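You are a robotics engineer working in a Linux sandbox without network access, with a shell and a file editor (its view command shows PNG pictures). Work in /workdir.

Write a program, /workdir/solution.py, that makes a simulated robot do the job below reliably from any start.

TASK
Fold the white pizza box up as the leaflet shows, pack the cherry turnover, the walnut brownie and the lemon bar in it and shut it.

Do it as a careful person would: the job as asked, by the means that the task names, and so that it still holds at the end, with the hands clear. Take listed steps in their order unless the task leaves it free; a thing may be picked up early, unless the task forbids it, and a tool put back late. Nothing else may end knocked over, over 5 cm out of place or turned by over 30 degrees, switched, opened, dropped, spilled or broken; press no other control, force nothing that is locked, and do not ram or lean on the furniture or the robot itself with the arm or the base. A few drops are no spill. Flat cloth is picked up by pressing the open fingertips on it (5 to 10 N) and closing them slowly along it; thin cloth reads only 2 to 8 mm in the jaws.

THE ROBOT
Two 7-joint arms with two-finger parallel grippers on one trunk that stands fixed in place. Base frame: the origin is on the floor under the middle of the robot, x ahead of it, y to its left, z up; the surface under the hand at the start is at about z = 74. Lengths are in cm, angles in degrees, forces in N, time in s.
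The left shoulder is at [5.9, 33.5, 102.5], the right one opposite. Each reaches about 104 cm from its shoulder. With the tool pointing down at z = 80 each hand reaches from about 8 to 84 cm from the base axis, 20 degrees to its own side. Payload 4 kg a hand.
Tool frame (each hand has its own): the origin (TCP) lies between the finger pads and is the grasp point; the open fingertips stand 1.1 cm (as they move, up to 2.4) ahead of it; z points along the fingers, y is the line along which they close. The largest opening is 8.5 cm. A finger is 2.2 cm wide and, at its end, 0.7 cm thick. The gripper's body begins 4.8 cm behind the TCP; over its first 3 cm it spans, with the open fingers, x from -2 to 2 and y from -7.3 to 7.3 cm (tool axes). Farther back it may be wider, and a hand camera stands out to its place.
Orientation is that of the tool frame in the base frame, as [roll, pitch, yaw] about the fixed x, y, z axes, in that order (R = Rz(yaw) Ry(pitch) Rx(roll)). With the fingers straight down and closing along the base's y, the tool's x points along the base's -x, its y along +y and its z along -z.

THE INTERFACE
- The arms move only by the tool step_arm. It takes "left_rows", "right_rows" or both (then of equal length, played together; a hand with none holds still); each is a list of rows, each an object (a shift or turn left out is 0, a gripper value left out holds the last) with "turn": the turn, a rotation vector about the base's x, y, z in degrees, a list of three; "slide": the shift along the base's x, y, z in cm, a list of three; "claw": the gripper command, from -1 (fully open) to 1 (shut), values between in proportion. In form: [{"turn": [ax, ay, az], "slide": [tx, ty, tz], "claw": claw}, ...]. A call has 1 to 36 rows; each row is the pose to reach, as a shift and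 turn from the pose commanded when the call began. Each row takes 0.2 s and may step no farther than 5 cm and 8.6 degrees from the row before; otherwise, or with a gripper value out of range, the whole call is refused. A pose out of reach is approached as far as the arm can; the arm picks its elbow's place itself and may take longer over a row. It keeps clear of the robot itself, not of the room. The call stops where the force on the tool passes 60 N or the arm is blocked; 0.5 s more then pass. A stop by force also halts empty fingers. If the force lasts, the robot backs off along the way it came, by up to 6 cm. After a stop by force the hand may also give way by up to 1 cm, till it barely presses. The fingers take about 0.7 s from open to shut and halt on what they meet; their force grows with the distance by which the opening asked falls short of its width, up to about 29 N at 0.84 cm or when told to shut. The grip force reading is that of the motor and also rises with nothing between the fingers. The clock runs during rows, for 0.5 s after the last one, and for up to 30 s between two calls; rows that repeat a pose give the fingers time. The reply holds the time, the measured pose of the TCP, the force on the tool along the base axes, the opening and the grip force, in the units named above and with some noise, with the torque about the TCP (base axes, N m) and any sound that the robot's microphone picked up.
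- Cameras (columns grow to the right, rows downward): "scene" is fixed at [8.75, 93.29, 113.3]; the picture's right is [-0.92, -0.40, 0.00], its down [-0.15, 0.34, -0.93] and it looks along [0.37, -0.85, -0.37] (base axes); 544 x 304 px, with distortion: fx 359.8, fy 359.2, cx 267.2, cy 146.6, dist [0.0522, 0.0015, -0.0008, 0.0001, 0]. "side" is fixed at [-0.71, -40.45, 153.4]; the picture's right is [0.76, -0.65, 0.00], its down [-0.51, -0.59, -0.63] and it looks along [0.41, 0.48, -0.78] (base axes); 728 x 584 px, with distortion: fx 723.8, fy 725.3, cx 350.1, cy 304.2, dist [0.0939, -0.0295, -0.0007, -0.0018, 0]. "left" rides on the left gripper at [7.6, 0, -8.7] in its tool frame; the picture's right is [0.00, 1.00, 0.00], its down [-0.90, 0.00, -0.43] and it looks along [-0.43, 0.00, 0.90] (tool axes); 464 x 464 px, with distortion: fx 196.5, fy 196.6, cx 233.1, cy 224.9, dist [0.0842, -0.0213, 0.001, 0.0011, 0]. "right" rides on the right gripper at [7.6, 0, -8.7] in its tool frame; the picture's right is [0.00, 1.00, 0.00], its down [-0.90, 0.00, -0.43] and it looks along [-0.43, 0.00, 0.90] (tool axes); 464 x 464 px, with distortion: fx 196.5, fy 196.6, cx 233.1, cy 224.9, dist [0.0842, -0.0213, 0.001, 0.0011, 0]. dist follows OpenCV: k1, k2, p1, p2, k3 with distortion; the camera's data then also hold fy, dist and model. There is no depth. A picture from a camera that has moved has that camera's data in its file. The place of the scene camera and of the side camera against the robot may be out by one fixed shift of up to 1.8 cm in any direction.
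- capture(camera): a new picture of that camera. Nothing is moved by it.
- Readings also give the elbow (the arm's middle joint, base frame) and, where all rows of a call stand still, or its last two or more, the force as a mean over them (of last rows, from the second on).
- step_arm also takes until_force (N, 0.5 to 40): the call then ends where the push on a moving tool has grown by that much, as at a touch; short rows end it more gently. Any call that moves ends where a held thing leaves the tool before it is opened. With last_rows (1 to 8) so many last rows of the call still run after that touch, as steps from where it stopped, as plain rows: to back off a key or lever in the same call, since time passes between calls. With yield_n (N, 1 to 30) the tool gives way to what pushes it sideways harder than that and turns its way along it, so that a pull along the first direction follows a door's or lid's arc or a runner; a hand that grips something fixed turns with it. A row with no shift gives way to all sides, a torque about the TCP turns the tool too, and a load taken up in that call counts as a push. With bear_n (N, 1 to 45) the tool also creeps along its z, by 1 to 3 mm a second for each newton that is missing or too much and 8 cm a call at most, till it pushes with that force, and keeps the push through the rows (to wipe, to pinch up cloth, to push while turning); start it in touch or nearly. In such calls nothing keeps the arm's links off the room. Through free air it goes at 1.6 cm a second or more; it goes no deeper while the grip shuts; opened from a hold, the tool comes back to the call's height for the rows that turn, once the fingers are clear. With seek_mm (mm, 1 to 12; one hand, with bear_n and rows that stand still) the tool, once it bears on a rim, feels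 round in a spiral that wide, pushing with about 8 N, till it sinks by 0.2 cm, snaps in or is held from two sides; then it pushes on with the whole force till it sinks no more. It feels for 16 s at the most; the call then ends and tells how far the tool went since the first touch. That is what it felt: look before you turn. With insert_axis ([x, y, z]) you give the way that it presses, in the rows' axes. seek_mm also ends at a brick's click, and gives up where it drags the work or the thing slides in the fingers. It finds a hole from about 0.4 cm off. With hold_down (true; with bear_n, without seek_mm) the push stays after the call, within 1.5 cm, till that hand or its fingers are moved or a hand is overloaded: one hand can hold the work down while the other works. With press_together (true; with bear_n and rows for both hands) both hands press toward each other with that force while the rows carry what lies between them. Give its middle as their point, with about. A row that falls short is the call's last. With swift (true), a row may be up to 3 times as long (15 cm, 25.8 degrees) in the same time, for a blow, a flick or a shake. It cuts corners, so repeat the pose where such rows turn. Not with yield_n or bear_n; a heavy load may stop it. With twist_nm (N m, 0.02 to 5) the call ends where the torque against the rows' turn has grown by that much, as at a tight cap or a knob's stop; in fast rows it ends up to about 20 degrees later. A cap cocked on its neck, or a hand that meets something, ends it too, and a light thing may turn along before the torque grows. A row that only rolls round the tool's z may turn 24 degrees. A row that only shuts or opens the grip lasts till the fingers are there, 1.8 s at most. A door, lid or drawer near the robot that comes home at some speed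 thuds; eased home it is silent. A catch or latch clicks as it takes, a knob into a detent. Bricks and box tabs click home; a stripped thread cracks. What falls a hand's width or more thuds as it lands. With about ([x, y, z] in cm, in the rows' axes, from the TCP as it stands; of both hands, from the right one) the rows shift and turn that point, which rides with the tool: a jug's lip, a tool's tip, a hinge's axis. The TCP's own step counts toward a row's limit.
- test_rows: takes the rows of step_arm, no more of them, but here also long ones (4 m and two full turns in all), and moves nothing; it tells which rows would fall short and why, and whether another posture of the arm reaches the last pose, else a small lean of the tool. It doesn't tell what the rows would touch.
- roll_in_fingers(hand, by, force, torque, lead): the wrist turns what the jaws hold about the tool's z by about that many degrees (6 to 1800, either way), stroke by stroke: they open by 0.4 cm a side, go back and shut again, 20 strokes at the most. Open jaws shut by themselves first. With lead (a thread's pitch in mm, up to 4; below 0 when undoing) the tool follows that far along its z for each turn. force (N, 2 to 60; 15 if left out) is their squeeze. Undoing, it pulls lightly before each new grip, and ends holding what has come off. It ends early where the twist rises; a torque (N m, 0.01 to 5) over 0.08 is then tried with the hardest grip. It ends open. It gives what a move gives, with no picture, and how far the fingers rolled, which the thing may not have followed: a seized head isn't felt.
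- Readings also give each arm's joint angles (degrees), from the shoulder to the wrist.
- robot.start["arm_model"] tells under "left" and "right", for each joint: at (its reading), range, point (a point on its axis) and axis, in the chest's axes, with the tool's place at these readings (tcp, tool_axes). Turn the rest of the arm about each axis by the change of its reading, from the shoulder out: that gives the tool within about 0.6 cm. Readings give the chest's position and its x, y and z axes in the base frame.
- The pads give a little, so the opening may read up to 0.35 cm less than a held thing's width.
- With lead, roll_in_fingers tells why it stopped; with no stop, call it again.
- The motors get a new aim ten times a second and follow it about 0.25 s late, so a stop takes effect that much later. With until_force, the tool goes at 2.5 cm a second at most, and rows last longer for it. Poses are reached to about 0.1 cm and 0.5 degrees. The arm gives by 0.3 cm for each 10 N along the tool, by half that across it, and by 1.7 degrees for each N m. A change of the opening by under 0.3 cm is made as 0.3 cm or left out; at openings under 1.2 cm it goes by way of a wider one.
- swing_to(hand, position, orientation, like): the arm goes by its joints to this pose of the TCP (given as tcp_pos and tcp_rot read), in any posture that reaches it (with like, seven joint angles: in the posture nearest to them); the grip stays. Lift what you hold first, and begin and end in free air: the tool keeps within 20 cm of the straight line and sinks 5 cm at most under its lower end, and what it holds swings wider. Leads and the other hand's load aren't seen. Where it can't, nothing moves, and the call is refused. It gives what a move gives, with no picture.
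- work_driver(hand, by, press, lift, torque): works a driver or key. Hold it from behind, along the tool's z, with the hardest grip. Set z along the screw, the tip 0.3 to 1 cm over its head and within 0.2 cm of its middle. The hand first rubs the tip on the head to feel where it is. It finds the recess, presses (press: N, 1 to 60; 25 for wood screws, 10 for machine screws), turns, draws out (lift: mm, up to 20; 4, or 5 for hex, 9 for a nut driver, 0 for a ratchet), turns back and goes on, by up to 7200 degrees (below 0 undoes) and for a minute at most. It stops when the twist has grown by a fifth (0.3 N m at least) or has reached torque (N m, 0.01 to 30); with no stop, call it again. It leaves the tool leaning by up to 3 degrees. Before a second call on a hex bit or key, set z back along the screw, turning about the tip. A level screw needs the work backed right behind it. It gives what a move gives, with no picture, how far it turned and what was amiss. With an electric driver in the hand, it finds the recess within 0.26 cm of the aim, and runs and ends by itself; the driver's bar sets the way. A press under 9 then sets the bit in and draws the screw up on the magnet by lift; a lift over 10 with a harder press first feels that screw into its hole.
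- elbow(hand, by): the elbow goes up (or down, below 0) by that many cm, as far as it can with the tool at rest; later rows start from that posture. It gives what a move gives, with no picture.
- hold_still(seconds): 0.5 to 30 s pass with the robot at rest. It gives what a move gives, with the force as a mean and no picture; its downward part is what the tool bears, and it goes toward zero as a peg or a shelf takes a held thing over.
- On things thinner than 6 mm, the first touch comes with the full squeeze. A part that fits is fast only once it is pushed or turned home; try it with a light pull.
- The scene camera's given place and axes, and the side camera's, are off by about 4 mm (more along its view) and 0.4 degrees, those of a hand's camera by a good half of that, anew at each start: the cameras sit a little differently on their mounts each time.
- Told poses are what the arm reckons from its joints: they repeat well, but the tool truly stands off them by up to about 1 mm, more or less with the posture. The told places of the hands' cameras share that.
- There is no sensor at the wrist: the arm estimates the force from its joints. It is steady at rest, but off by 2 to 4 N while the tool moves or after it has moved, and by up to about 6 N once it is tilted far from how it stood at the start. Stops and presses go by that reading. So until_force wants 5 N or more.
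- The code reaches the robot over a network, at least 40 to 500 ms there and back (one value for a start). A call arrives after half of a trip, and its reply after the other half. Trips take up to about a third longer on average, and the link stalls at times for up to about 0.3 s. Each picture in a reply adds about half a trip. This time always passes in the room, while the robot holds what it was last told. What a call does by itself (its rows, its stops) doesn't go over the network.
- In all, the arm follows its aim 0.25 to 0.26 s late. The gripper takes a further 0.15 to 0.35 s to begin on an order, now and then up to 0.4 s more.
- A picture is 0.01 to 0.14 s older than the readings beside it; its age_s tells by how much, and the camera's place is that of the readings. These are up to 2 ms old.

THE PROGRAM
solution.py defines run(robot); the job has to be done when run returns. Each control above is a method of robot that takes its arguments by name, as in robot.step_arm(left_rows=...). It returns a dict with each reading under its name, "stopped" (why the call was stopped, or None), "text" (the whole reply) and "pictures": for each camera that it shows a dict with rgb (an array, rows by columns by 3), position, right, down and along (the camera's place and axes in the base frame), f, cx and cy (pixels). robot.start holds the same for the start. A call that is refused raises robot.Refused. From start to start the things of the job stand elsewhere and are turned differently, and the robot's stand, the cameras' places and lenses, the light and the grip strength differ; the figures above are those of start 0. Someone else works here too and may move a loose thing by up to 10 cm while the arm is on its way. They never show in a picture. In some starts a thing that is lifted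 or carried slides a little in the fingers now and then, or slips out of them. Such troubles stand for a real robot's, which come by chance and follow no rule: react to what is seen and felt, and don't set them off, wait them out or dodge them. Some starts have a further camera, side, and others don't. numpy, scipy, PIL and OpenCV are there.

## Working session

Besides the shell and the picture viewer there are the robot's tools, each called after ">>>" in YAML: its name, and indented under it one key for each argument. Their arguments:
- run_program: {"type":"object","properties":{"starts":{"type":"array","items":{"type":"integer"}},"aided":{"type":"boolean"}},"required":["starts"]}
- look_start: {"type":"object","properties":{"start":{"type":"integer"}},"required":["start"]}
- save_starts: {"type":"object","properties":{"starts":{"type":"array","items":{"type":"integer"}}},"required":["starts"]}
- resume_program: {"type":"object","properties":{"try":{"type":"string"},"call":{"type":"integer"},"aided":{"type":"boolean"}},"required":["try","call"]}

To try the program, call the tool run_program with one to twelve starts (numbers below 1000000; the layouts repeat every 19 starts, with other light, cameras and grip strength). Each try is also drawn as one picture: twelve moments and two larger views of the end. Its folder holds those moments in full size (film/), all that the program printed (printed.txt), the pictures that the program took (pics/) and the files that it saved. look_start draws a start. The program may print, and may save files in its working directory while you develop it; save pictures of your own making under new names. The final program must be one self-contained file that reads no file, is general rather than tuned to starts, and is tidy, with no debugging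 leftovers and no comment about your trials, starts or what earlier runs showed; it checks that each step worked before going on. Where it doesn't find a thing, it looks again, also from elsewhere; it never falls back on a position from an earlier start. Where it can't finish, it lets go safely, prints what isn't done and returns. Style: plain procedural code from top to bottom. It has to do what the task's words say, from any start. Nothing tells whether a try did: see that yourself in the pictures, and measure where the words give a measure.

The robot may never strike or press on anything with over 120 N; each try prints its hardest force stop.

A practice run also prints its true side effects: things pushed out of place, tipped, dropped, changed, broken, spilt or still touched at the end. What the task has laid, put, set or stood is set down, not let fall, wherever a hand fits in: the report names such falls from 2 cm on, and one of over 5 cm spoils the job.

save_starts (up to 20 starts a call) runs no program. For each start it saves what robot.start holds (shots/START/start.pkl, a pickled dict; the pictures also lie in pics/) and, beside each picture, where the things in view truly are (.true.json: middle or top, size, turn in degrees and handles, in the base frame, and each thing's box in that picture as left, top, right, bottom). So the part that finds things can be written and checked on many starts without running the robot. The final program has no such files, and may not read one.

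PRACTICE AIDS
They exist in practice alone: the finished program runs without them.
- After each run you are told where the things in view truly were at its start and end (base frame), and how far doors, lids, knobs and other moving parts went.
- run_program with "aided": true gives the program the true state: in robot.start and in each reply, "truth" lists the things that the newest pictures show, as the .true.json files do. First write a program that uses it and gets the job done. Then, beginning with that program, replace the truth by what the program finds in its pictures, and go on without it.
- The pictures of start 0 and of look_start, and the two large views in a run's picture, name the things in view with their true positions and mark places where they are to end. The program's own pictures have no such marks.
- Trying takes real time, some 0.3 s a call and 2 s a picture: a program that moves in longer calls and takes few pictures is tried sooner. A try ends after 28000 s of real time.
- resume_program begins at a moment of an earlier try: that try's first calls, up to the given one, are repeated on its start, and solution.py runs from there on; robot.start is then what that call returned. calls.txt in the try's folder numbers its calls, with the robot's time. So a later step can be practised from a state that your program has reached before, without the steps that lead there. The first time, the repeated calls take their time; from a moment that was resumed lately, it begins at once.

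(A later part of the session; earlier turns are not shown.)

```bash
cd /workdir && sed -n '/== 7/,$p' runs/034_start4/log.txt | cut -c1-250 | sed 's/ LBE=9[0-9]//; s/ RBE=9[0-9]//; s/ [LR]FE=90//g; s/ [LR]S=[89][09]//g' | grep -v "lift\|press" | head -70
```

```text
== 7 folding the far wing t=540.3
   place None edge 26.0
   look r t=545 [43.52  7.7  -1.35] err [-0.38  0.   -0.38] moved 0.4 105/0.95 IW=108 WT=70
   look l t=559 [43.86  7.68 -0.78] err [-0.04  0.08  0.19] moved 0.5 98/0.95 IW=107
   look l t=611 [43.55  7.78 -0.97] err [-0.05  0.18 -0.  ] moved 0.4 124/0.82 LFE=87 RLW=87
== 8 folding the near wing t=615.6
   place [47.  7.  0.] edge 26.0
   look r t=628 [43.41  5.21 -0.98] err [-0.19 -2.39  0.02] moved 2.6 54/0.62,79/0.90 FW=52 IW=64 LFE=87 RFE=88 WT=53
   look r t=631 [43.41  5.16 -0.45] err [-0.19 -2.44  0.55] moved 0.3 95/1.00 FW=52 IW=64 LFE=87 RFE=88 WT=53
   look r t=645 [46.88  7.04  0.24] err [-0.22 -2.46  0.24] moved 0.2 95/1.00 FW=52 IW=63 LFE=87 RFE=88 WT=53
   look r t=658 [46.83  9.58 -0.26] err [-0.27  0.08 -0.26] moved 2.5 134/0.99 IW=63 RLW=87
   look r t=660 [46.9   9.63 -0.13] err [-0.2   0.13 -0.13] moved 0.1 113/0.92 IW=63 RLW=87
   look l t=678 [46.84  9.44 -0.8 ] err [-0.26 -0.06 -0.8 ] moved 0.3 98/0.96 RFE=88 RLW=87
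   look l t=730 [47.19  9.39 -0.95] err [-0.21 -0.01 -0.46] moved 0.4 140/1.00 LLW=87 RFE=88 RLW=87
== 9 folding the flap t=733.9
   look r t=750 [46.97  9.5  -0.8 ] err [-0.43  0.1  -0.55] moved 0.3 132/0.98 IW=63 LLW=87 RFE=88 RLW=87
   look l t=770 [47.13  9.43 -0.75] err [-0.27  0.03 -0.5 ] moved 0.2 76/1.00 LFE=87 LLW=87 RFE=88 RLW=87
   look l t=822 [47.19  9.3  -0.65] err [-0.21  0.1  -0.41] moved 0.2 111/0.87 LFE=87 LLW=87 LF=81 RFE=88 RLW=87
== 10 packing the cherry turnover t=825.7
   look r t=832 [47.16  6.63 -0.66] err [-0.14 -2.57 -0.66] moved 2.7 60/0.50,125/0.94 FW=52 IW=63 LFE=87 LF=81 RFE=88 WT=53
   inside (array([  0. ,  -5.3, 180. ]), array([16.8,  2.8])) [('c', [58.8, -22.2, 75.0], 87.0, 0), ('w', [32.9, -33.4, 74.9], 89.0, 0), ('l', [41.3, -23.5, 75.0], -123.0, 0)]
   look r t=835 [47.17  6.6  -0.78] err [-0.13 -2.6  -0.78] moved 0.1 123/1.00 FW=52 IW=63 LFE=87 LF=81 RFE=88 WT=53
   inside (array([-8.04, -4.58, 94.09]), array([3.2 , 0.74])) [('c', [58.8, -22.2, 75.0], 87.0, 0), ('w', [32.9, -33.4, 74.9], 89.0, 0), ('l', [41.3, -23.5, 75.0], -123.0, 0)]
== 11 packing the walnut brownie t=836.5
   look r t=839 [47.17  6.6  -0.78] err [-0.13 -2.6  -0.78] moved 0.0 123/1.00 FW=52 IW=63 LFE=87 LLW=87 LF=81 RFE=88 WT=53
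   inside None [('w', [32.9, -33.4, 74.9], 89.0, 0), ('l', [41.3, -23.5, 75.0], -123.0, 0)]
   place [46.  8.  0.] edge 26.0
   look r t=844 [47.16  6.7   0.01] err [-0.14 -2.5   0.01] moved 0.4 95/1.00 FW=52 IW=63 LFE=87 LF=81 RFE=88 WT=53
   look r t=857 [45.94  8.09  0.15] err [-0.16 -2.51  0.15] moved 0.2 95/1.00 FW=52 IW=63 LFE=87 LF=81 RFE=88 WT=53
   see walnut brownie [ 32.58 -33.33  87.71] true ([32.9, -33.4, 74.9], 89.0, 0) ['40/1.00']
   see walnut brownie [ 32.76 -33.24  88.05] true ([32.9, -33.4, 74.9], 89.0, 0) ['40/1.00']
   grip 3.93 reads 3.96 0.7 N False
   grip 3.83 reads 3.80 1.8 N False
   >> t=881 STOP stopped in row 4 (right hand): the held thing left the tool; the commanded pose is now the measured one L [1.2, 1.6, -2.2] R [0.8, -0.5, 0.8]
   grip 3.83 reads 4.65 1.1 N True
   grip 3.73 reads 3.80 1.3 N True
   grip 3.73 reads 3.80 2.3 N True
   look r t=900 [45.99  7.97 -0.38] err [-0.11 -2.63 -0.38] moved 0.3 123/1.00 FW=52 IW=63 LFE=87 LLW=87 LF=81 RFE=88 WT=53
   inside (array([ 3.45,  3.55, 90.  ]), array([7.5, 4.1])) [('w', [49.5, 11.4, 75.2], 90.0, 0), ('l', [41.3, -23.5, 75.0], -123.0, 0)]
== 12 packing the lemon bar t=902.1
   look r t=906 [45.97  7.98 -0.57] err [-0.13 -2.62 -0.57] moved 0.1 123/1.00 FW=52 IW=63 LFE=87 LLW=87 LF=81 RFE=88 WT=53
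   inside None [('l', [41.3, -23.5, 75.0], -123.0, 0)]
   place None edge 26.0
   see lemon bar [ 41.15 -23.48  57.12] true ([41.3, -23.5, 75.0], -123.0, 0) ['44/1.00']
   see lemon bar [ 41.2  -23.39  57.45] true ([41.3, -23.5, 75.0], -123.0, 0) ['44/1.00']
   >> t=925 STOP stopped in row 4 (right hand): the held thing left the tool; the commanded pose is now the measured one L [2.3, 0.0, 0.1] R [0.8, -0.3, 0.3]
   grip 3.84 reads 3.96 5.0 N True
   grip 3.84 reads 3.96 5.0 N True
   look r t=944 [45.97  7.97 -0.61] err [-0.13 -2.63 -0.61] moved 0.0 123/1.00 FW=52 IW=63 LFE=87 LLW=87 LF=81 RFE=88 WT=53
   inside (array([-3.4,  3.6, 90. ]), array([8.2, 4.2])) [('l', [42.8, 11.4, 75.3], -91.0, 0)]
== 13 shutting the lid t=945.4
   look r t=951 [45.94  8.12 -0.12] err [-0.16 -2.48  0.13] moved 0.3 126/0.88 FW=52 IW=63 LFE=87 LLW=87 LF=81 RFE=88 RLW=87 WT=53
   place [40.  8.  0.] edge 26.0
   look r t=960 [45.92  8.09  0.17] err [-0.18 -2.51  0.17] moved 0.2 95/1.00 FW=52 IW=63 LFE=87 LF=81 RFE=88 WT=53
   look r t=974 [39.94  8.04  0.16] err [-0.16 -2.46  0.16] moved 0.1 95/1.00 FW=52 IW=63 LFE=87 LF=81 RFE=88 WT=53
   look r t=983 [39.93  7.71 -0.38] err [-0.17 -2.79 -0.38] moved 0.4 117/0.78 FW=52 IW=63 LFE=87 LF=81 RFE=88 WT=53
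   >> t=986 STOP stopped in row 5 (right hand): the force on the tool changed by as much as was asked; the commanded pose now l L [0.2, 0.5, 0.2] R [-0.7, -0.9, 2.6]
!! While shutting the lid: the right hand could not go on (stopped in row 5 (right hand): the force on the tool changed by as much as was asked). t=986 ['shut_lid', 'hold_front_wall', 'lower', 'go']
   peek t=986 [40.6, 10.7, 74.1] 1.0 FW=50 IW=64 LFE=87 LF=81 RFE=87 WT=57 [('w', [44.0, 11.6, 75.2], 0), ('l', [37.2, 11.5, 75.3], 0)]
   look r t=1002 [40.43  8.47  0.38] err [-0.17 -2.53 -0.11] moved 1.0 126/0.87 FW=51 IW=64 LFE=87 LLW=87 LF=81 RFE=88 RLW=87 WT=55
   place [46.  8.  0.] edge 26.0
   look r t=1010 [40.45  8.46  0.72] err [-0.15 -2.54  0.72] moved 0.1 92/1.00 FW=51 IW=64 LFE=87 LF=81 RFE=88 WT=55
   look r t=1023 [45.86  8.01  0.43] err [-0.14 -2.49  0.43] moved 0.4 94/1.00 FW=51 IW=63 LFE=87 LF=81 RFE=87 WT=55
   look r t=1034 [45.86  7.67  0.02] err [-0.14 -2.83  0.02] moved 0.4 82/0.55,30/0.13 FW=51 IW=63 LFE=87 LF=81 RFE=87 WT=55
   >> t=1038 STOP stopped in row 6 (right hand): the force on the tool changed by as much as was asked; the commanded pose now l L [1.1, 0.8, 0.7] R [-0.5, -1.9, 0.9]
!! While shutting the lid: the right hand could not go on (stopped in row 6 (right hand): the force on the tool changed by as much as was asked). t=1038 ['shut_lid', 'hold_front_wall', 'lower', 'go']
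   peek t=1038 [46.6, 10.7, 74.1] 2.0 FW=49 IW=64 LFE=87 LF=81 RFE=87 WT=55 [('w', [50.0, 11.7, 75.2], 0), ('l', [43.3, 11.4, 75.3], 0)]
   look r t=1054 [46.51  8.63  1.15] err [-0.19 -2.47 -0.06] moved 1.3 128/0.89 FW=49 IW=64 LFE=87 LLW=87 LF=81 RFE=87 RLW=87 WT=55
   place None edge 26.0
   look r t=1058 [46.5   8.24  1.1 ] err [-0.2  -2.86  0.1 ] moved 0.4 79/0.53,20/0.09 FW=49 IW=64 LFE=87 LF=81 RFE=87 WT=55
```

```bash
cd /workdir && sed -n '/== 10/,$p' runs/034_start1/log.txt | cut -c1-230 | sed 's/ LBE=9[0-9]//; s/ RBE=9[0-9]//; s/ [LR]FE=90//g; s/ [LR]S=[89][09]//g; s/ FW=89//; s/ IW=[89].//; s/ WT=[89].//; s/; the commanded pose is now the measured one//' | grep -v "lift\|press" | head -64
```

```text
== 10 packing the cherry turnover t=889.6
   look r t=896 [47.32  7.7  -0.7 ] err [ 0.12  0.1  -0.7 ] moved 0.3 105/0.85 LF=80
   inside None [('c', [28.3, -22.8, 75.0], 131.0, 0), ('w', [61.3, -6.0, 74.9], 180.0, 0), ('l', [48.1, -19.4, 75.0], -24.0, 0)]
   place [44.  8.  0.] edge 21.5
   look r t=901 [47.28  7.7  -0.25] err [ 0.08  0.1  -0.25] moved 0.3 76/0.82 LF=80
   look r t=914 [44.13  8.03  0.32] err [0.13 0.03 0.32] moved 0.2 84/0.91 LF=80
   see cherry turnover [ 28.51 -22.79 131.08] true ([28.3, -22.8, 75.0], 131.0, 0) ['22/0.96']
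   see cherry turnover [ 28.35 -22.67 131.3 ] true ([28.3, -22.8, 75.0], 131.0, 0) ['33/0.97']
   grip 3.72 reads 3.81 3.0 N True
   grip 3.72 reads 3.81 2.4 N True
   look r t=952 [44.11  8.03  0.18] err [0.11 0.03 0.18] moved 0.1 125/1.00 LF=80
   inside (array([ 0.12, -3.77,  0.92]), array([9.01, 3.88])) [('c', [44.2, 4.1, 75.3], -179.0, 0), ('w', [61.3, -6.0, 74.9], 180.0, 0), ('l', [48.1, -19.4, 75.0], -24.0, 0)]
== 11 packing the walnut brownie t=953.9
   look r t=958 [44.11  8.03  0.19] err [0.11 0.03 0.19] moved 0.0 125/1.00 LF=80
   inside None [('w', [61.3, -6.0, 74.9], 180.0, 0), ('l', [48.1, -19.4, 75.0], -24.0, 0)]
   place [44.  8.  0.] edge 21.5
   look r t=962 [44.11  8.03  0.41] err [0.11 0.03 0.41] moved 0.1 84/0.91 LF=80
   look r t=976 [44.16  8.07  0.29] err [0.06 0.07 0.29] moved 0.2 83/0.90 LF=80
   see walnut brownie [61.4  -5.86 -0.46] true ([61.3, -6.0, 74.9], 180.0, 0) ['40/1.00']
   see walnut brownie [61.28 -5.87 -0.61] true ([61.3, -6.0, 74.9], 180.0, 0) ['40/1.00']
   grip 3.93 reads 3.89 1.5 N False
   grip 3.83 reads 3.75 2.4 N False
   grip 3.73 reads 3.65 2.7 N False
!! While packing the walnut brownie: the walnut brownie is not between the fingers. t=1002 ['<lambda>', 'pack', 'move_pastry', 'close_gently']
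   peek t=1002 [44.1, 8.0, 74.2] 0.0 LLW=88 LF=80 [('c', [44.2, 4.1, 75.3], 0)]
   grip 3.73 reads 3.65 2.7 N False
   look r t=1019 [44.15  8.04  0.14] err [0.05 0.04 0.14] moved 0.1 125/1.00 LF=80
   inside None [('w', [61.3, -5.9, 74.9], 180.0, 0), ('l', [48.1, -19.4, 75.0], -24.0, 0)]
   place [44.  8.  0.] edge 21.5
   look r t=1024 [44.16  8.05  0.35] err [0.06 0.05 0.35] moved 0.1 84/0.91 LF=80
   look r t=1038 [44.07  8.03  0.31] err [0.07 0.03 0.31] moved 0.1 84/0.92 LF=80
   see walnut brownie [61.38 -5.81 -0.15] true ([61.3, -5.9, 74.9], 180.0, 0) ['40/1.00']
   see walnut brownie [61.32 -5.86 -0.62] true ([61.3, -5.9, 74.9], 180.0, 0) ['40/1.00']
   >> t=1056 STOP stopped in row 4 (right hand): the held thing left the tool L [-0.4, -3.2, 0.5] R [0.1, 0.6, 0.4]
   grip 3.93 reads 3.92 0.5 N False
   grip 3.83 reads 3.89 0.7 N True
   grip 3.83 reads 3.83 0.9 N False
!! While packing the walnut brownie: the walnut brownie has slipped out of the fingers. t=1068 ['<lambda>', 'pack', 'move_pastry']
   peek t=1068 [44.0, 8.0, 74.2] 0.0 [('c', [44.1, 4.1, 75.3], 0), ('w', [47.4, 11.4, 81.7], 0)]
   grip 3.83 reads 3.83 0.9 N False
   look r t=1084 [44.09  8.05  0.17] err [0.09 0.05 0.17] moved 0.1 125/1.00 LF=80
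   inside (array([ 3.5,  3.6, 90. ]), array([7.4, 4. ])) [('w', [47.4, 11.4, 75.2], 91.0, 0), ('l', [48.1, -19.4, 75.0], -24.0, 0)]
   look r t=1086 [44.09  8.05  0.18] err [0.09 0.05 0.18] moved 0.0 125/1.00 LF=80
   inside (array([ 3.5,  3.6, 90. ]), array([7.4, 4. ])) [('w', [47.4, 11.4, 75.2], 91.0, 0), ('l', [48.1, -19.4, 75.0], -24.0, 0)]
== 12 packing the lemon bar t=1088.1
   look r t=1091 [44.09  8.05  0.19] err [0.09 0.05 0.19] moved 0.0 125/1.00 LF=80
   inside None [('l', [48.1, -19.4, 75.0], -24.0, 0)]
   place None edge 21.5
   see lemon bar [ 48.15 -19.34 155.19] true ([48.1, -19.4, 75.0], -24.0, 0) ['42/0.95']
   see lemon bar [ 48.21 -19.39 155.52] true ([48.1, -19.4, 75.0], -24.0, 0) ['44/1.00']
   grip 3.84 reads 3.97 4.3 N True
   grip 3.84 reads 3.97 4.0 N True
   look r t=1127 [44.09  8.01  0.22] err [0.09 0.01 0.22] moved 0.0 125/1.00 LF=80
   inside (array([-3.3,  3.6, 90. ]), array([8.2, 4.2])) [('l', [40.7, 11.5, 75.3], -90.0, 0)]
== 13 shutting the lid t=1129.0
   look r t=1134 [44.1   8.08 -0.07] err [ 0.1   0.08 -0.07] moved 0.2 126/0.85 LLW=88 LF=80
   place [42.  8.  0.] edge 21.5
   look r t=1144 [44.08  8.04  0.22] err [0.08 0.04 0.22] moved 0.2 98/0.94 LF=80
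   look r t=1158 [42.06  8.02 -0.07] err [ 0.06  0.02 -0.07] moved 0.1 99/1.00 LF=80
   look r t=1167 [41.98  8.04 -0.  ] err [-0.02  0.04 -0.  ] moved 0.1 93/0.62,93/0.62 LF=80
   look r t=1213 [42.05  8.04 -0.28] err [ 0.05  0.04 -0.28] moved 0.2 104/0.70,104/0.70
   look r t=1269 [42.07  8.02 -0.29] err [ 0.07  0.02 -0.29] moved 0.0 125/0.84 LLW=88 LF=80
!! While shutting the lid: the lid does not stay down. t=1269 ['shut_lid']
   peek t=1269 [42.0, 8.0, 74.1] 0.0 LLW=88 LF=80 [('c', [42.1, 4.1, 75.3], 0), ('w', [45.5, 11.4, 75.2], 0), ('l', [38.7, 11.5, 75.3], 0)]
```

```bash
cd /workdir; ls; ls dev; wc dev/p?_*.py; cat dev/p1_head.py dev/p2_model.py
```

```text
dev
pics
runs
shots
solution.py
start0
a.png
b.png
bak
e1.py
e10.py
e11.py
e12.py
e13.py
e14.py
e15.py
e2.py
e3.py
e4.py
e5.py
e6.py
e7.py
e8.py
e9.py
fitk.py
harness.py
lib0.py
lib1.py
lib2.py
mk.py
p1_head.py
p2_model.py
p3_see.py
p4_move.py
p5_find.py
p6_fold.py
p7_pack.py
p8_run.py
scenes.png
sides.png
summ.py
t1.py
t2.py
t3.py
t4.py
t5.py
util.py
   44   191  1308 dev/p1_head.py
   62   404  2946 dev/p2_model.py
  152  1031  8034 dev/p3_see.py
  163   926  6648 dev/p4_move.py
  181  1125  8782 dev/p5_find.py
  284  1812 12802 dev/p6_fold.py
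  202  1217  8925 dev/p7_pack.py
   59   245  2158 dev/p8_run.py
 1147  6951 51603 total
"""Fold the pizza box, pack the three pastries in it and shut it.

Lengths are in cm, angles in degrees. Most places are given in the box frame: its origin is on the
table under the middle of the box's floor, y runs from the front wall to the lid, z is up, and +x is
the side farther from the robot.
"""
import cv2
import numpy as np
from scipy.optimize import least_squares
from scipy.spatial.transform import Rotation

X, Y, Z = np.eye(3)
TABLE = 74.0
CARD = 0.14          # half the card's thickness
CELL = 0.5           # cell of the table maps
MAP_X, MAP_Y = np.arange(5, 100, CELL), np.arange(-60, 85, CELL)
S = {}               # what the program knows: the robot, its aims, the box's pose and creases


class Failed(Exception):
    pass


def unit(v):
    return np.asarray(v, float) / np.linalg.norm(v)


def rot(axis, angle):
    return Rotation.from_rotvec(unit(axis) * np.radians(angle)).as_matrix()


def turn_between(R0, R1):
    return np.degrees(Rotation.from_matrix(R1 @ R0.T).as_rotvec())


def turned(by, R):
    return Rotation.from_rotvec(np.radians(by)).as_matrix() @ R


def placed(points, place):
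    """Points of a thing's own frame in the base frame, for a place (x, y, yaw) on the table."""
    return np.asarray(points, float) @ rot(Z, place[2]).T + [place[0], place[1], TABLE]


# ---------------------------------------------------------------- shapes

def both_ways(half):
    return half + [(-x, y) for x, y in reversed(half)]


# The blank's panels: the panel it hangs on, a point on its crease, its outward way and its outline.
PANELS = {
    "floor": (None, (0, 0), Y, both_ways([(9.15, -9.65), (9.15, 9.67)])),
    "front": ("floor", (0, -9.65), -Y, both_ways([(9.25, -9.65), (9.25, -14.45)])),
    "rim": ("front", (0, -14.45), -Y, both_ways([(8.9, -14.45), (8.9, -15.11)])),
    "inner": ("rim", (0, -15.11), -Y, both_ways([(8.9, -15.11), (8.55, -19.6), (6.8, -19.8)])),
    "back": ("floor", (0, 9.67), Y, both_ways([(9.15, 9.67), (9.15, 14.48)])),
    "lid": ("back", (0, 14.48), Y, both_ways([(8.85, 14.48), (8.85, 32.8)])),
    "flap": ("lid", (0, 32.8), Y, both_ways([(8.3, 32.8), (7.2, 36.7)])),
}
SIDE = {-1: "near ", 1: "far "}
for sign, side in SIDE.items():
    for part, parent, crease, out, outline in (
            ("side", "floor", (9.15, 0), sign * X, [(9.15, -9.3), (13.97, -9.3), (13.97, 9.3), (9.15, 9.3)]),
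            ("front ear", side + "side", (0, -9.3), -Y,
             [(9.4, -9.3), (13.85, -9.3), (13.85, -13.2), (12.8, -15.15), (9.4, -15.15)]),
            ("back ear", side + "side", (0, 9.3), Y, [(9.4, 9.3), (13.85, 9.3), (13.85, 13), (12.8, 14.8), (9.4, 14.8)]),
            ("wing", "lid", (8.7, 0), sign * X,
             [(8.7, 15.2), (9, 15.2), (10.5, 15.9), (11.8, 17.6), (12.82, 19.5), (12.82, 30.6), (8.9, 32.1)])):
        PANELS[side + part] = (parent, (sign * crease[0], crease[1]), out, [(sign * x, y) for x, y in outline])


def slab(outline, low, high):
    return np.array([(x, y, z) for x, y in outline for z in (low, high)], float)


def bar(length, width, height):
    return slab(both_ways([(length / 2, -width / 2), (length / 2, width / 2)]), 0, height)


TURNOVER = np.vstack([slab(both_ways([(4.6, -1.9), (4.5, -1.1), (3.9, 0.15), (2.9, 1.1), (1.5, 1.72), (0.4, 1.9)]), 0, 0.6),
                      slab(both_ways([(2.2, -0.9), (1.2, 0.3)]), 1.5, 2.0)])
# The pastries: the solid (x is its length), the opening that holds it gently and its place in the box.
PASTRIES = {
    "cherry turnover": (TURNOVER, 3.72, (0, -3.9, 0)),
    "walnut brownie": (bar(7.3, 4.0, 1.7), 3.93, (3.4, 3.4, 90)),
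    "lemon bar": (bar(8.1, 4.1, 2.0), 3.84, (-3.4, 3.4, 90)),
}


def on_panel(name, points, creases):
    """Where points of the flat blank that ride on this panel are, with the creases at these angles."""
    points = np.asarray(points, float)
    while name != "floor":
        parent, crease, out, _ = PANELS[name]
        pivot = np.r_[crease, CARD]
        points = (points - pivot) @ rot(np.cross(out, Z), creases.get(name, 0)).T + pivot
        name = parent
    return points


def box_solids(changed=None):
    creases = {**S["creases"], **(changed or {})}
    return [on_panel(name, slab(panel[3], 0, 2 * CARD), creases) for name, panel in PANELS.items()]
```

```bash
cd /workdir; cat dev/p3_*.py dev/p4_*.py
```

```text
# ---------------------------------------------------------------- seeing

def view_of(picture, camera):
    """A picture with its pixels sorted: the table is told from all else by its green tint."""
    rgb = cv2.GaussianBlur(picture["rgb"].astype(np.float32), (0, 0), 0.7)
    red, green, blue = rgb.transpose(2, 0, 1)
    tint = (green - red) / (green + red + 10)
    greenish = (tint > 0.07) & (green > 60)
    table_tint, table_light = (np.median(v[greenish]) if greenish.any() else usual
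                               for v, usual in ((tint, 0.14), (green, 160)))
    light = rgb.max(axis=2) / table_light
    table = (tint > table_tint - 0.07) & (light > 0.35)
    warmth = (red - blue) / (red + blue + 10)
    brown = (tint < -0.08) & (light > 0.3) & (light < 0.8)
    gripper = cv2.morphologyEx(np.uint8((light < 0.45) & ~table & (tint > -0.08)), cv2.MORPH_OPEN, np.ones((4, 4))) > 0
    return dict(picture, camera=camera, green=(green - red) / table_light, light=light, warmth=warmth, table=table,
                brown=brown, gripper=gripper, axes=np.array([picture["right"], picture["down"], picture["along"]], float).T)


def in_camera(view, points):
    mount = S["mount"].get(view["camera"], np.zeros(6))
    seen = (np.asarray(points, float) - view["position"]) @ view["axes"]
    return turned(mount[3:], np.eye(3)).T.dot((seen - mount[:3]).reshape(-1, 3).T).T.reshape(seen.shape)


def pixels(view, points):
    seen = in_camera(view, points)
    depth = np.maximum(seen[..., 2], 1e-3)
    x, y = np.clip(seen[..., 0] / depth, -3, 3), np.clip(seen[..., 1] / depth, -3, 3)
    k1, k2, p1, p2, k3 = view.get("dist", np.zeros(5))
    r2 = np.minimum(x * x + y * y, 2.5)
    grow = 1 + r2 * (k1 + r2 * (k2 + r2 * k3))
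    return np.stack([view["f"] * (x * grow + 2 * p1 * x * y + p2 * (r2 + 2 * x * x)) + view["cx"],
                     view.get("fy", view["f"]) * (y * grow + 2 * p2 * x * y + p1 * (r2 + 2 * y * y)) + view["cy"]], -1)


def sample(image, at, outside=0.0):
    at = at.astype(np.float32)
    return cv2.remap(image.astype(np.float32), at[..., 0], at[..., 1], cv2.INTER_LINEAR, borderValue=outside)


def table_map(view, image, height=0.0):
    """A picture's values laid out over the table."""
    grid = np.stack(np.meshgrid(MAP_X, MAP_Y, [TABLE + height], indexing="ij"), -1)[:, :, 0]
    return sample(image, pixels(view, grid))


def shadows(view, solids, place, height=0.0):
    """Each solid's corners, as seen from the camera against the table (or a level above it)."""
    eye = np.array(view["position"], float)
    for solid in solids:
        rays = placed(solid, place) - eye
        yield (eye + rays * ((TABLE + height - eye[2]) / np.minimum(rays[:, 2:], -1.0)))[:, :2].astype(np.float32)


def cover(view, solids, place, height=0.0):
    """The cells of the table map that these solids hide."""
    mask = np.zeros((len(MAP_X), len(MAP_Y)), np.uint8)
    for shadow in shadows(view, solids, place, height):
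        corners = (cv2.convexHull(shadow)[:, 0] - [MAP_X[0], MAP_Y[0]]) / CELL
        cv2.fillConvexPoly(mask, np.round(16 * corners[:, ::-1]).astype(np.int32), 1, shift=4)
    return mask


def grown(mask, by):
    size = 2 * int(round(abs(by) / CELL)) + 1
    disc = cv2.getStructuringElement(cv2.MORPH_ELLIPSE, (size, size))
    return (cv2.dilate if by > 0 else cv2.erode)(mask.astype(np.uint8), disc)


def search(view, evidence, solids, near, yaws, band, height=0.0):
    """The place where the solids' outline best has evidence (+1) inside and table (-1) around it."""
    best = (-np.inf, None)
    for yaw in yaws:
        mask = cover(view, solids, (near[0], near[1], yaw), height)
        pattern = 2.0 * mask - grown(mask, band) - grown(mask, -band)
        rows, columns = np.nonzero(pattern)
        anchor = np.array([(columns.min() + columns.max()) // 2, (rows.min() + rows.max()) // 2])
        pattern = pattern[rows.min():rows.max() + 1, columns.min():columns.max() + 1]
        score = cv2.filter2D(evidence.astype(np.float32), -1, pattern / np.abs(pattern).sum(),
                             anchor=(int(anchor[0] - columns.min()), int(anchor[1] - rows.min())),
                             borderType=cv2.BORDER_CONSTANT)
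        _, top, _, where = cv2.minMaxLoc(score)
        if top > best[0]:
            best = (top, np.r_[near[:2] + CELL * (where - anchor)[::-1], yaw])
    return best


def outline(view, solids, place):
    """Points on the solids' outline in this view (in their own frame), and the outward ways in the picture."""
    flat = list(shadows(view, solids, place))
    rings = [cv2.convexHull(shadow, returnPoints=False)[:, 0] for shadow in flat]
    points, onward = [], []
    for k, (solid, ring) in enumerate(zip(solids, rings)):
        others = [flat[j][rings[j]] for j in range(len(solids)) if j != k]
        for a, b in zip(ring, np.roll(ring, -1)):
            count = int(np.linalg.norm(solid[b] - solid[a]) / 0.6)
            way = flat[k][b] - flat[k][a]
            for part in (np.arange(count) + 0.5) / max(count, 1):
                beside = flat[k][a] + part * way + 0.5 * unit([way[1], -way[0]])
                if all(cv2.pointPolygonTest(other, tuple(beside), True) < -0.4 for other in others):
                    points.append(solid[a] + part * (solid[b] - solid[a]))
                    onward.append(points[-1] + 0.1 * unit(solid[b] - solid[a]))
    along = pixels(view, placed(onward, place)) - pixels(view, placed(points, place))
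    along /= np.linalg.norm(along, axis=1, keepdims=True) + 1e-9
    return np.array(points), np.c_[-along[:, 1], along[:, 0]]


def edges(view, solids, place, reach):
    """For points of the outline, where the picture turns into table within reach; and how many were in sight."""
    points, outward = outline(view, solids, place)
    at = pixels(view, placed(points, place))
    span = np.clip(reach * view["f"] / in_camera(view, placed(points, place))[:, 2], 2, 24)
    steps = np.arange(-28, 28.1, 0.5)
    rays = at[:, None] + steps[:, None] * outward[:, None]
    green, table, hidden = sample(view["green"], rays), sample(view["table"], rays), sample(view["gripper"], rays, 1.0)
    clean = (table[:, 10:] > 0.9) & (hidden[:, :-10] < 0.1) & (green[:, 10:] - green[:, :-10] > 0.075)
    slope = np.where(clean & (np.abs(steps[5:-5]) <= span[:, None]), green[:, 6:-4] - green[:, 4:-6], 0)
    rows, peak = np.arange(len(points)), slope.argmax(axis=1)
    around = green[rows[:, None], peak[:, None] + np.arange(11)]
    shares = np.clip((around - around[:, :1]) / np.maximum(around[:, -1:] - around[:, :1], 1e-3), 0, 1)
    offset = steps[peak + 5] + 0.5 * (5.5 - shares.sum(axis=1))
    found = slope[rows, peak] > 0
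    in_sight = (hidden[:, 50:63].max(axis=1) < 0.1) & (placed(points, place)[:, 0] > S["edge"] + 0.5)
    return (view, points[found], outward[found], (at + offset[:, None] * outward)[found]), np.sum(found | in_sight)


def misses(matches, place):
    """How far the outline lies off the edges found, in units of what is to be expected."""
    view, points, outward, at = matches
    off = np.sum((pixels(view, placed(points, place)) - at) * outward, axis=1)
    scale = view["f"] / in_camera(view, placed(points, place))[:, 2]
    return off / np.hypot(0.4, scale * (0.04 + 0.04 * points[:, 2]))


def fit(view, solids, place):
    """The place refined on the picture's edges, the count of points that agree and their share."""
    guess = place = np.array(place, float)
    for reach in (1.6, 0.9, 0.5):
        matches, in_sight = edges(view, solids, place, reach)
        if len(matches[1]) < 8:
            return guess, 0, 0.0
        place = least_squares(lambda p: np.r_[misses(matches, p), (p - guess) / [1, 1, 4]], place,
                              loss="soft_l1" if reach > 1 else "cauchy", x_scale=[1, 1, 3]).x
    agree = np.sum(np.abs(misses(matches, place)) < 2.5)
    return place, agree, agree / max(in_sight, 1)


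def card_evidence(view):
    return table_map(view, 1.0 * (~view["table"] & (view["light"] > 0.7)) - view["table"])


# ---------------------------------------------------------------- moving

SHOULDER = {"left": np.array([5.9, 33.5, 102.5]), "right": np.array([5.9, -33.5, 102.5])}
OTHER = {"left": "right", "right": "left"}
DOWN = np.diag([-1.0, 1.0, -1.0])
OPEN = 8.5
FACE = 1.1           # half a finger's width


def tool(yaw, tilt=0.0, toward=0.0):
    """Fingers down, turned by yaw, with the wrist leaning by tilt toward a heading."""
    return rot(rot(Z, toward) @ Y, tilt) @ rot(Z, yaw) @ DOWN


def tips_ahead(width):
    return np.sqrt(5.71 ** 2 - (width / 2 - 0.55) ** 2) - 3.27


def pose(point, R, width=0.0, finger=(0, 0, 0), frame=None):
    """The row that puts the middle of the fingertips (shifted by finger, in tool axes) at a point of the box."""
    frame = S["box"] if frame is None else frame
    return placed(point - R @ (finger + tips_ahead(width) * Z), frame), rot(Z, frame[2]) @ R, width


def measured(hand):
    reply = S["reply"]
    return (np.array(reply[hand + "_tcp_pos"], float),
            Rotation.from_euler("xyz", reply[hand + "_tcp_rot"], degrees=True).as_matrix())


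def force(hand):
    return np.array(S["reply"][hand + "_force"], float)


def opening(hand):
    return float(np.clip(S["reply"][hand + "_gripper_width"], 0, OPEN))


def carrying():
    """Whether a pastry keeps the right hand's fingers from the opening asked."""
    return S["load"] is not None and opening("right") > S["load"] + 0.055


def fingertip(hand, finger=(0, 0, 0)):
    """Where the middle of the fingertips (shifted by finger) is, in the box frame."""
    p, R = measured(hand)
    return (p + R @ (finger + tips_ahead(opening(hand)) * Z) - placed([0, 0, 0], S["box"])) @ rot(Z, S["box"][2])


def pushed_back(hand):
    """How far the hand is kept from its aim by what it touches, in the box's axes."""
    return (measured(hand)[0] - S[hand][0]) @ rot(Z, S["box"][2])


def wait(seconds):
    S["reply"] = S["robot"].hold_still(seconds=seconds)


def rows_along(start, way, step, turn):
    rows = []
    p0, R0 = start
    for p1, R1, width in way:
        by = turn_between(R0, R1)
        count = max(1, int(np.ceil(max(np.linalg.norm(p1 - p0) / step, np.linalg.norm(by) / turn))))
        rows += [(p0 + (p1 - p0) * k / count, turned(by * k / count, R0), width) for k in range(1, count + 1)]
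        p0, R0 = p1, R1
    return rows


def play(hand, rows, **options):
    """One call of step_arm. A stop leaves both arms where they are, so a hand that holds down presses anew."""
    p0, R0 = S[hand]
    orders = [{"slide": (p - p0).tolist(), "turn": turn_between(R0, R).tolist()} for p, R, _ in rows]
    for order, (_, _, width) in zip(orders, rows):
        if width is not None:
            order["claw"] = float(np.clip(1 - width / 4.26, -1, 1))
    reply = S["reply"] = S["robot"].step_arm(**{hand + "_rows": orders}, **options)
    S["clicks"] += reply["text"].count("click")
    trouble = reply["stopped"] or ("out of reach" if "out of reach" in reply["text"] else None)
    S[hand] = measured(hand) if trouble else rows[-1][:2]
    if reply["stopped"]:
        other, aim = OTHER[hand], S[OTHER[hand]]
        S[other] = measured(other)
        if np.linalg.norm(S[other][0] - aim[0]) > 0.5 and S["holder"] == other:
            play(other, rows_along(S[other], [aim + (None,)], 0.6, 8))
    return trouble


def go(hand, way, step=3.0, turn=8.0, **options):
    """Move through the poses (position, axes, opening); fails where the hand is stopped or falls short."""
    rows = rows_along(S[hand], way, step, turn)
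    while rows:
        trouble = play(hand, rows[:36], **options)
        if trouble and S["load"] and not carrying():
            raise Failed("the pastry has slipped out of the fingers")
        if trouble and "left the tool" in trouble:
            done = int(trouble.split("row ")[1].split()[0])
            rest = rows[min(done, len(rows) - 1):]
            rows = rows_along(S[hand], rest[:1], step, turn) + rest[1:]
        elif trouble and not (trouble == "out of reach" and np.linalg.norm(S[hand][0] - rows[:36][-1][0]) < 0.3):
            raise Failed("the %s hand could not go on (%s)" % (hand, trouble.split(";")[0]))
        else:
            rows = rows_along(S[hand], rows[36:37], step, turn) + rows[37:]


def lower(hand, target):
    """A short way near things: it ends at a touch."""
    go(hand, [target], step=0.5, until_force=12)


def set_opening(hand, width):
    go(hand, [S[hand] + (width,)] * 4)


def wrist_distance(hand, wrist):
    return np.linalg.norm(wrist - SHOULDER[hand], axis=-1)


def in_reach(hand, point, R, frame=None, farthest=69.0):
    """The tool's axes, leant as far as it takes to bring the wrist within the arm's range."""
    frame = S["box"] if frame is None else frame
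    for _ in range(45):
        arm = placed(point - 33.4 * R[:, 2], frame) - SHOULDER[hand]
        if 26.5 < np.linalg.norm(arm) < farthest:
            break
        R = rot(np.cross(Z, arm @ rot(Z, frame[2])), 1.0 if np.linalg.norm(arm) < 40 else -1.0) @ R
    return R


def yaw_and_lean(hand, R):
    """The tool's yaw, within the range of this hand's wrist, and its lean from upright."""
    yaw = np.degrees(np.arctan2(-R[1, 0] - R[0, 1], R[1, 1] - R[0, 0]))
    yaw = (yaw + 45) % 360 - 45 if hand == "left" else (yaw - 45) % -360 + 45
    return np.r_[yaw, turn_between(tool(yaw), R)]


def home(hand):
    """A place on the hand's own side where it can turn freely."""
    y = np.clip(S["box"][1] + 45, 50, 64) if hand == "left" else min(S["box"][1] - 34, -18)
    return np.array([41, y, TABLE + 24])


def travel(hand, target, height=12.0, alone=False):
    """Up, across and down to the target. Wide turns are made at home, unless the other hand is far off."""
    (p0, R0), (p1, R1, width) = S[hand], target
    start, end = yaw_and_lean(hand, R0), yaw_and_lean(hand, R1)
    stops = [(p0, start)]
    if abs(end[0] - start[0]) > 60 and not alone:
        stops += [(home(hand), start * [1, 0, 0, 0]), (home(hand), end * [1, 0, 0, 0])]
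    stops = [(np.r_[p[:2], max(p[2], TABLE + height)], a) for p, a in stops + [(p1, end)]]
    way = [(stops[0][0], R0, None)]
    for (pa, a), (pb, b) in zip(stops, stops[1:]):
        count = int(max(np.linalg.norm(b - a) / 8, np.linalg.norm(pb - pa) / 4)) + 1
        for part in np.arange(1, count + 1) / count:
            axes = a + part * (b - a)
            way.append((pa + part * (pb - pa), turned(axes[1:], tool(axes[0])), width))
    go(hand, way + [target], step=4.5, turn=8.5)


def park(hand, height=12.0):
    travel(hand, (home(hand) + max(0, height - 24) * Z, tool(yaw_and_lean(hand, S[hand][1])[0]), None), height)
```

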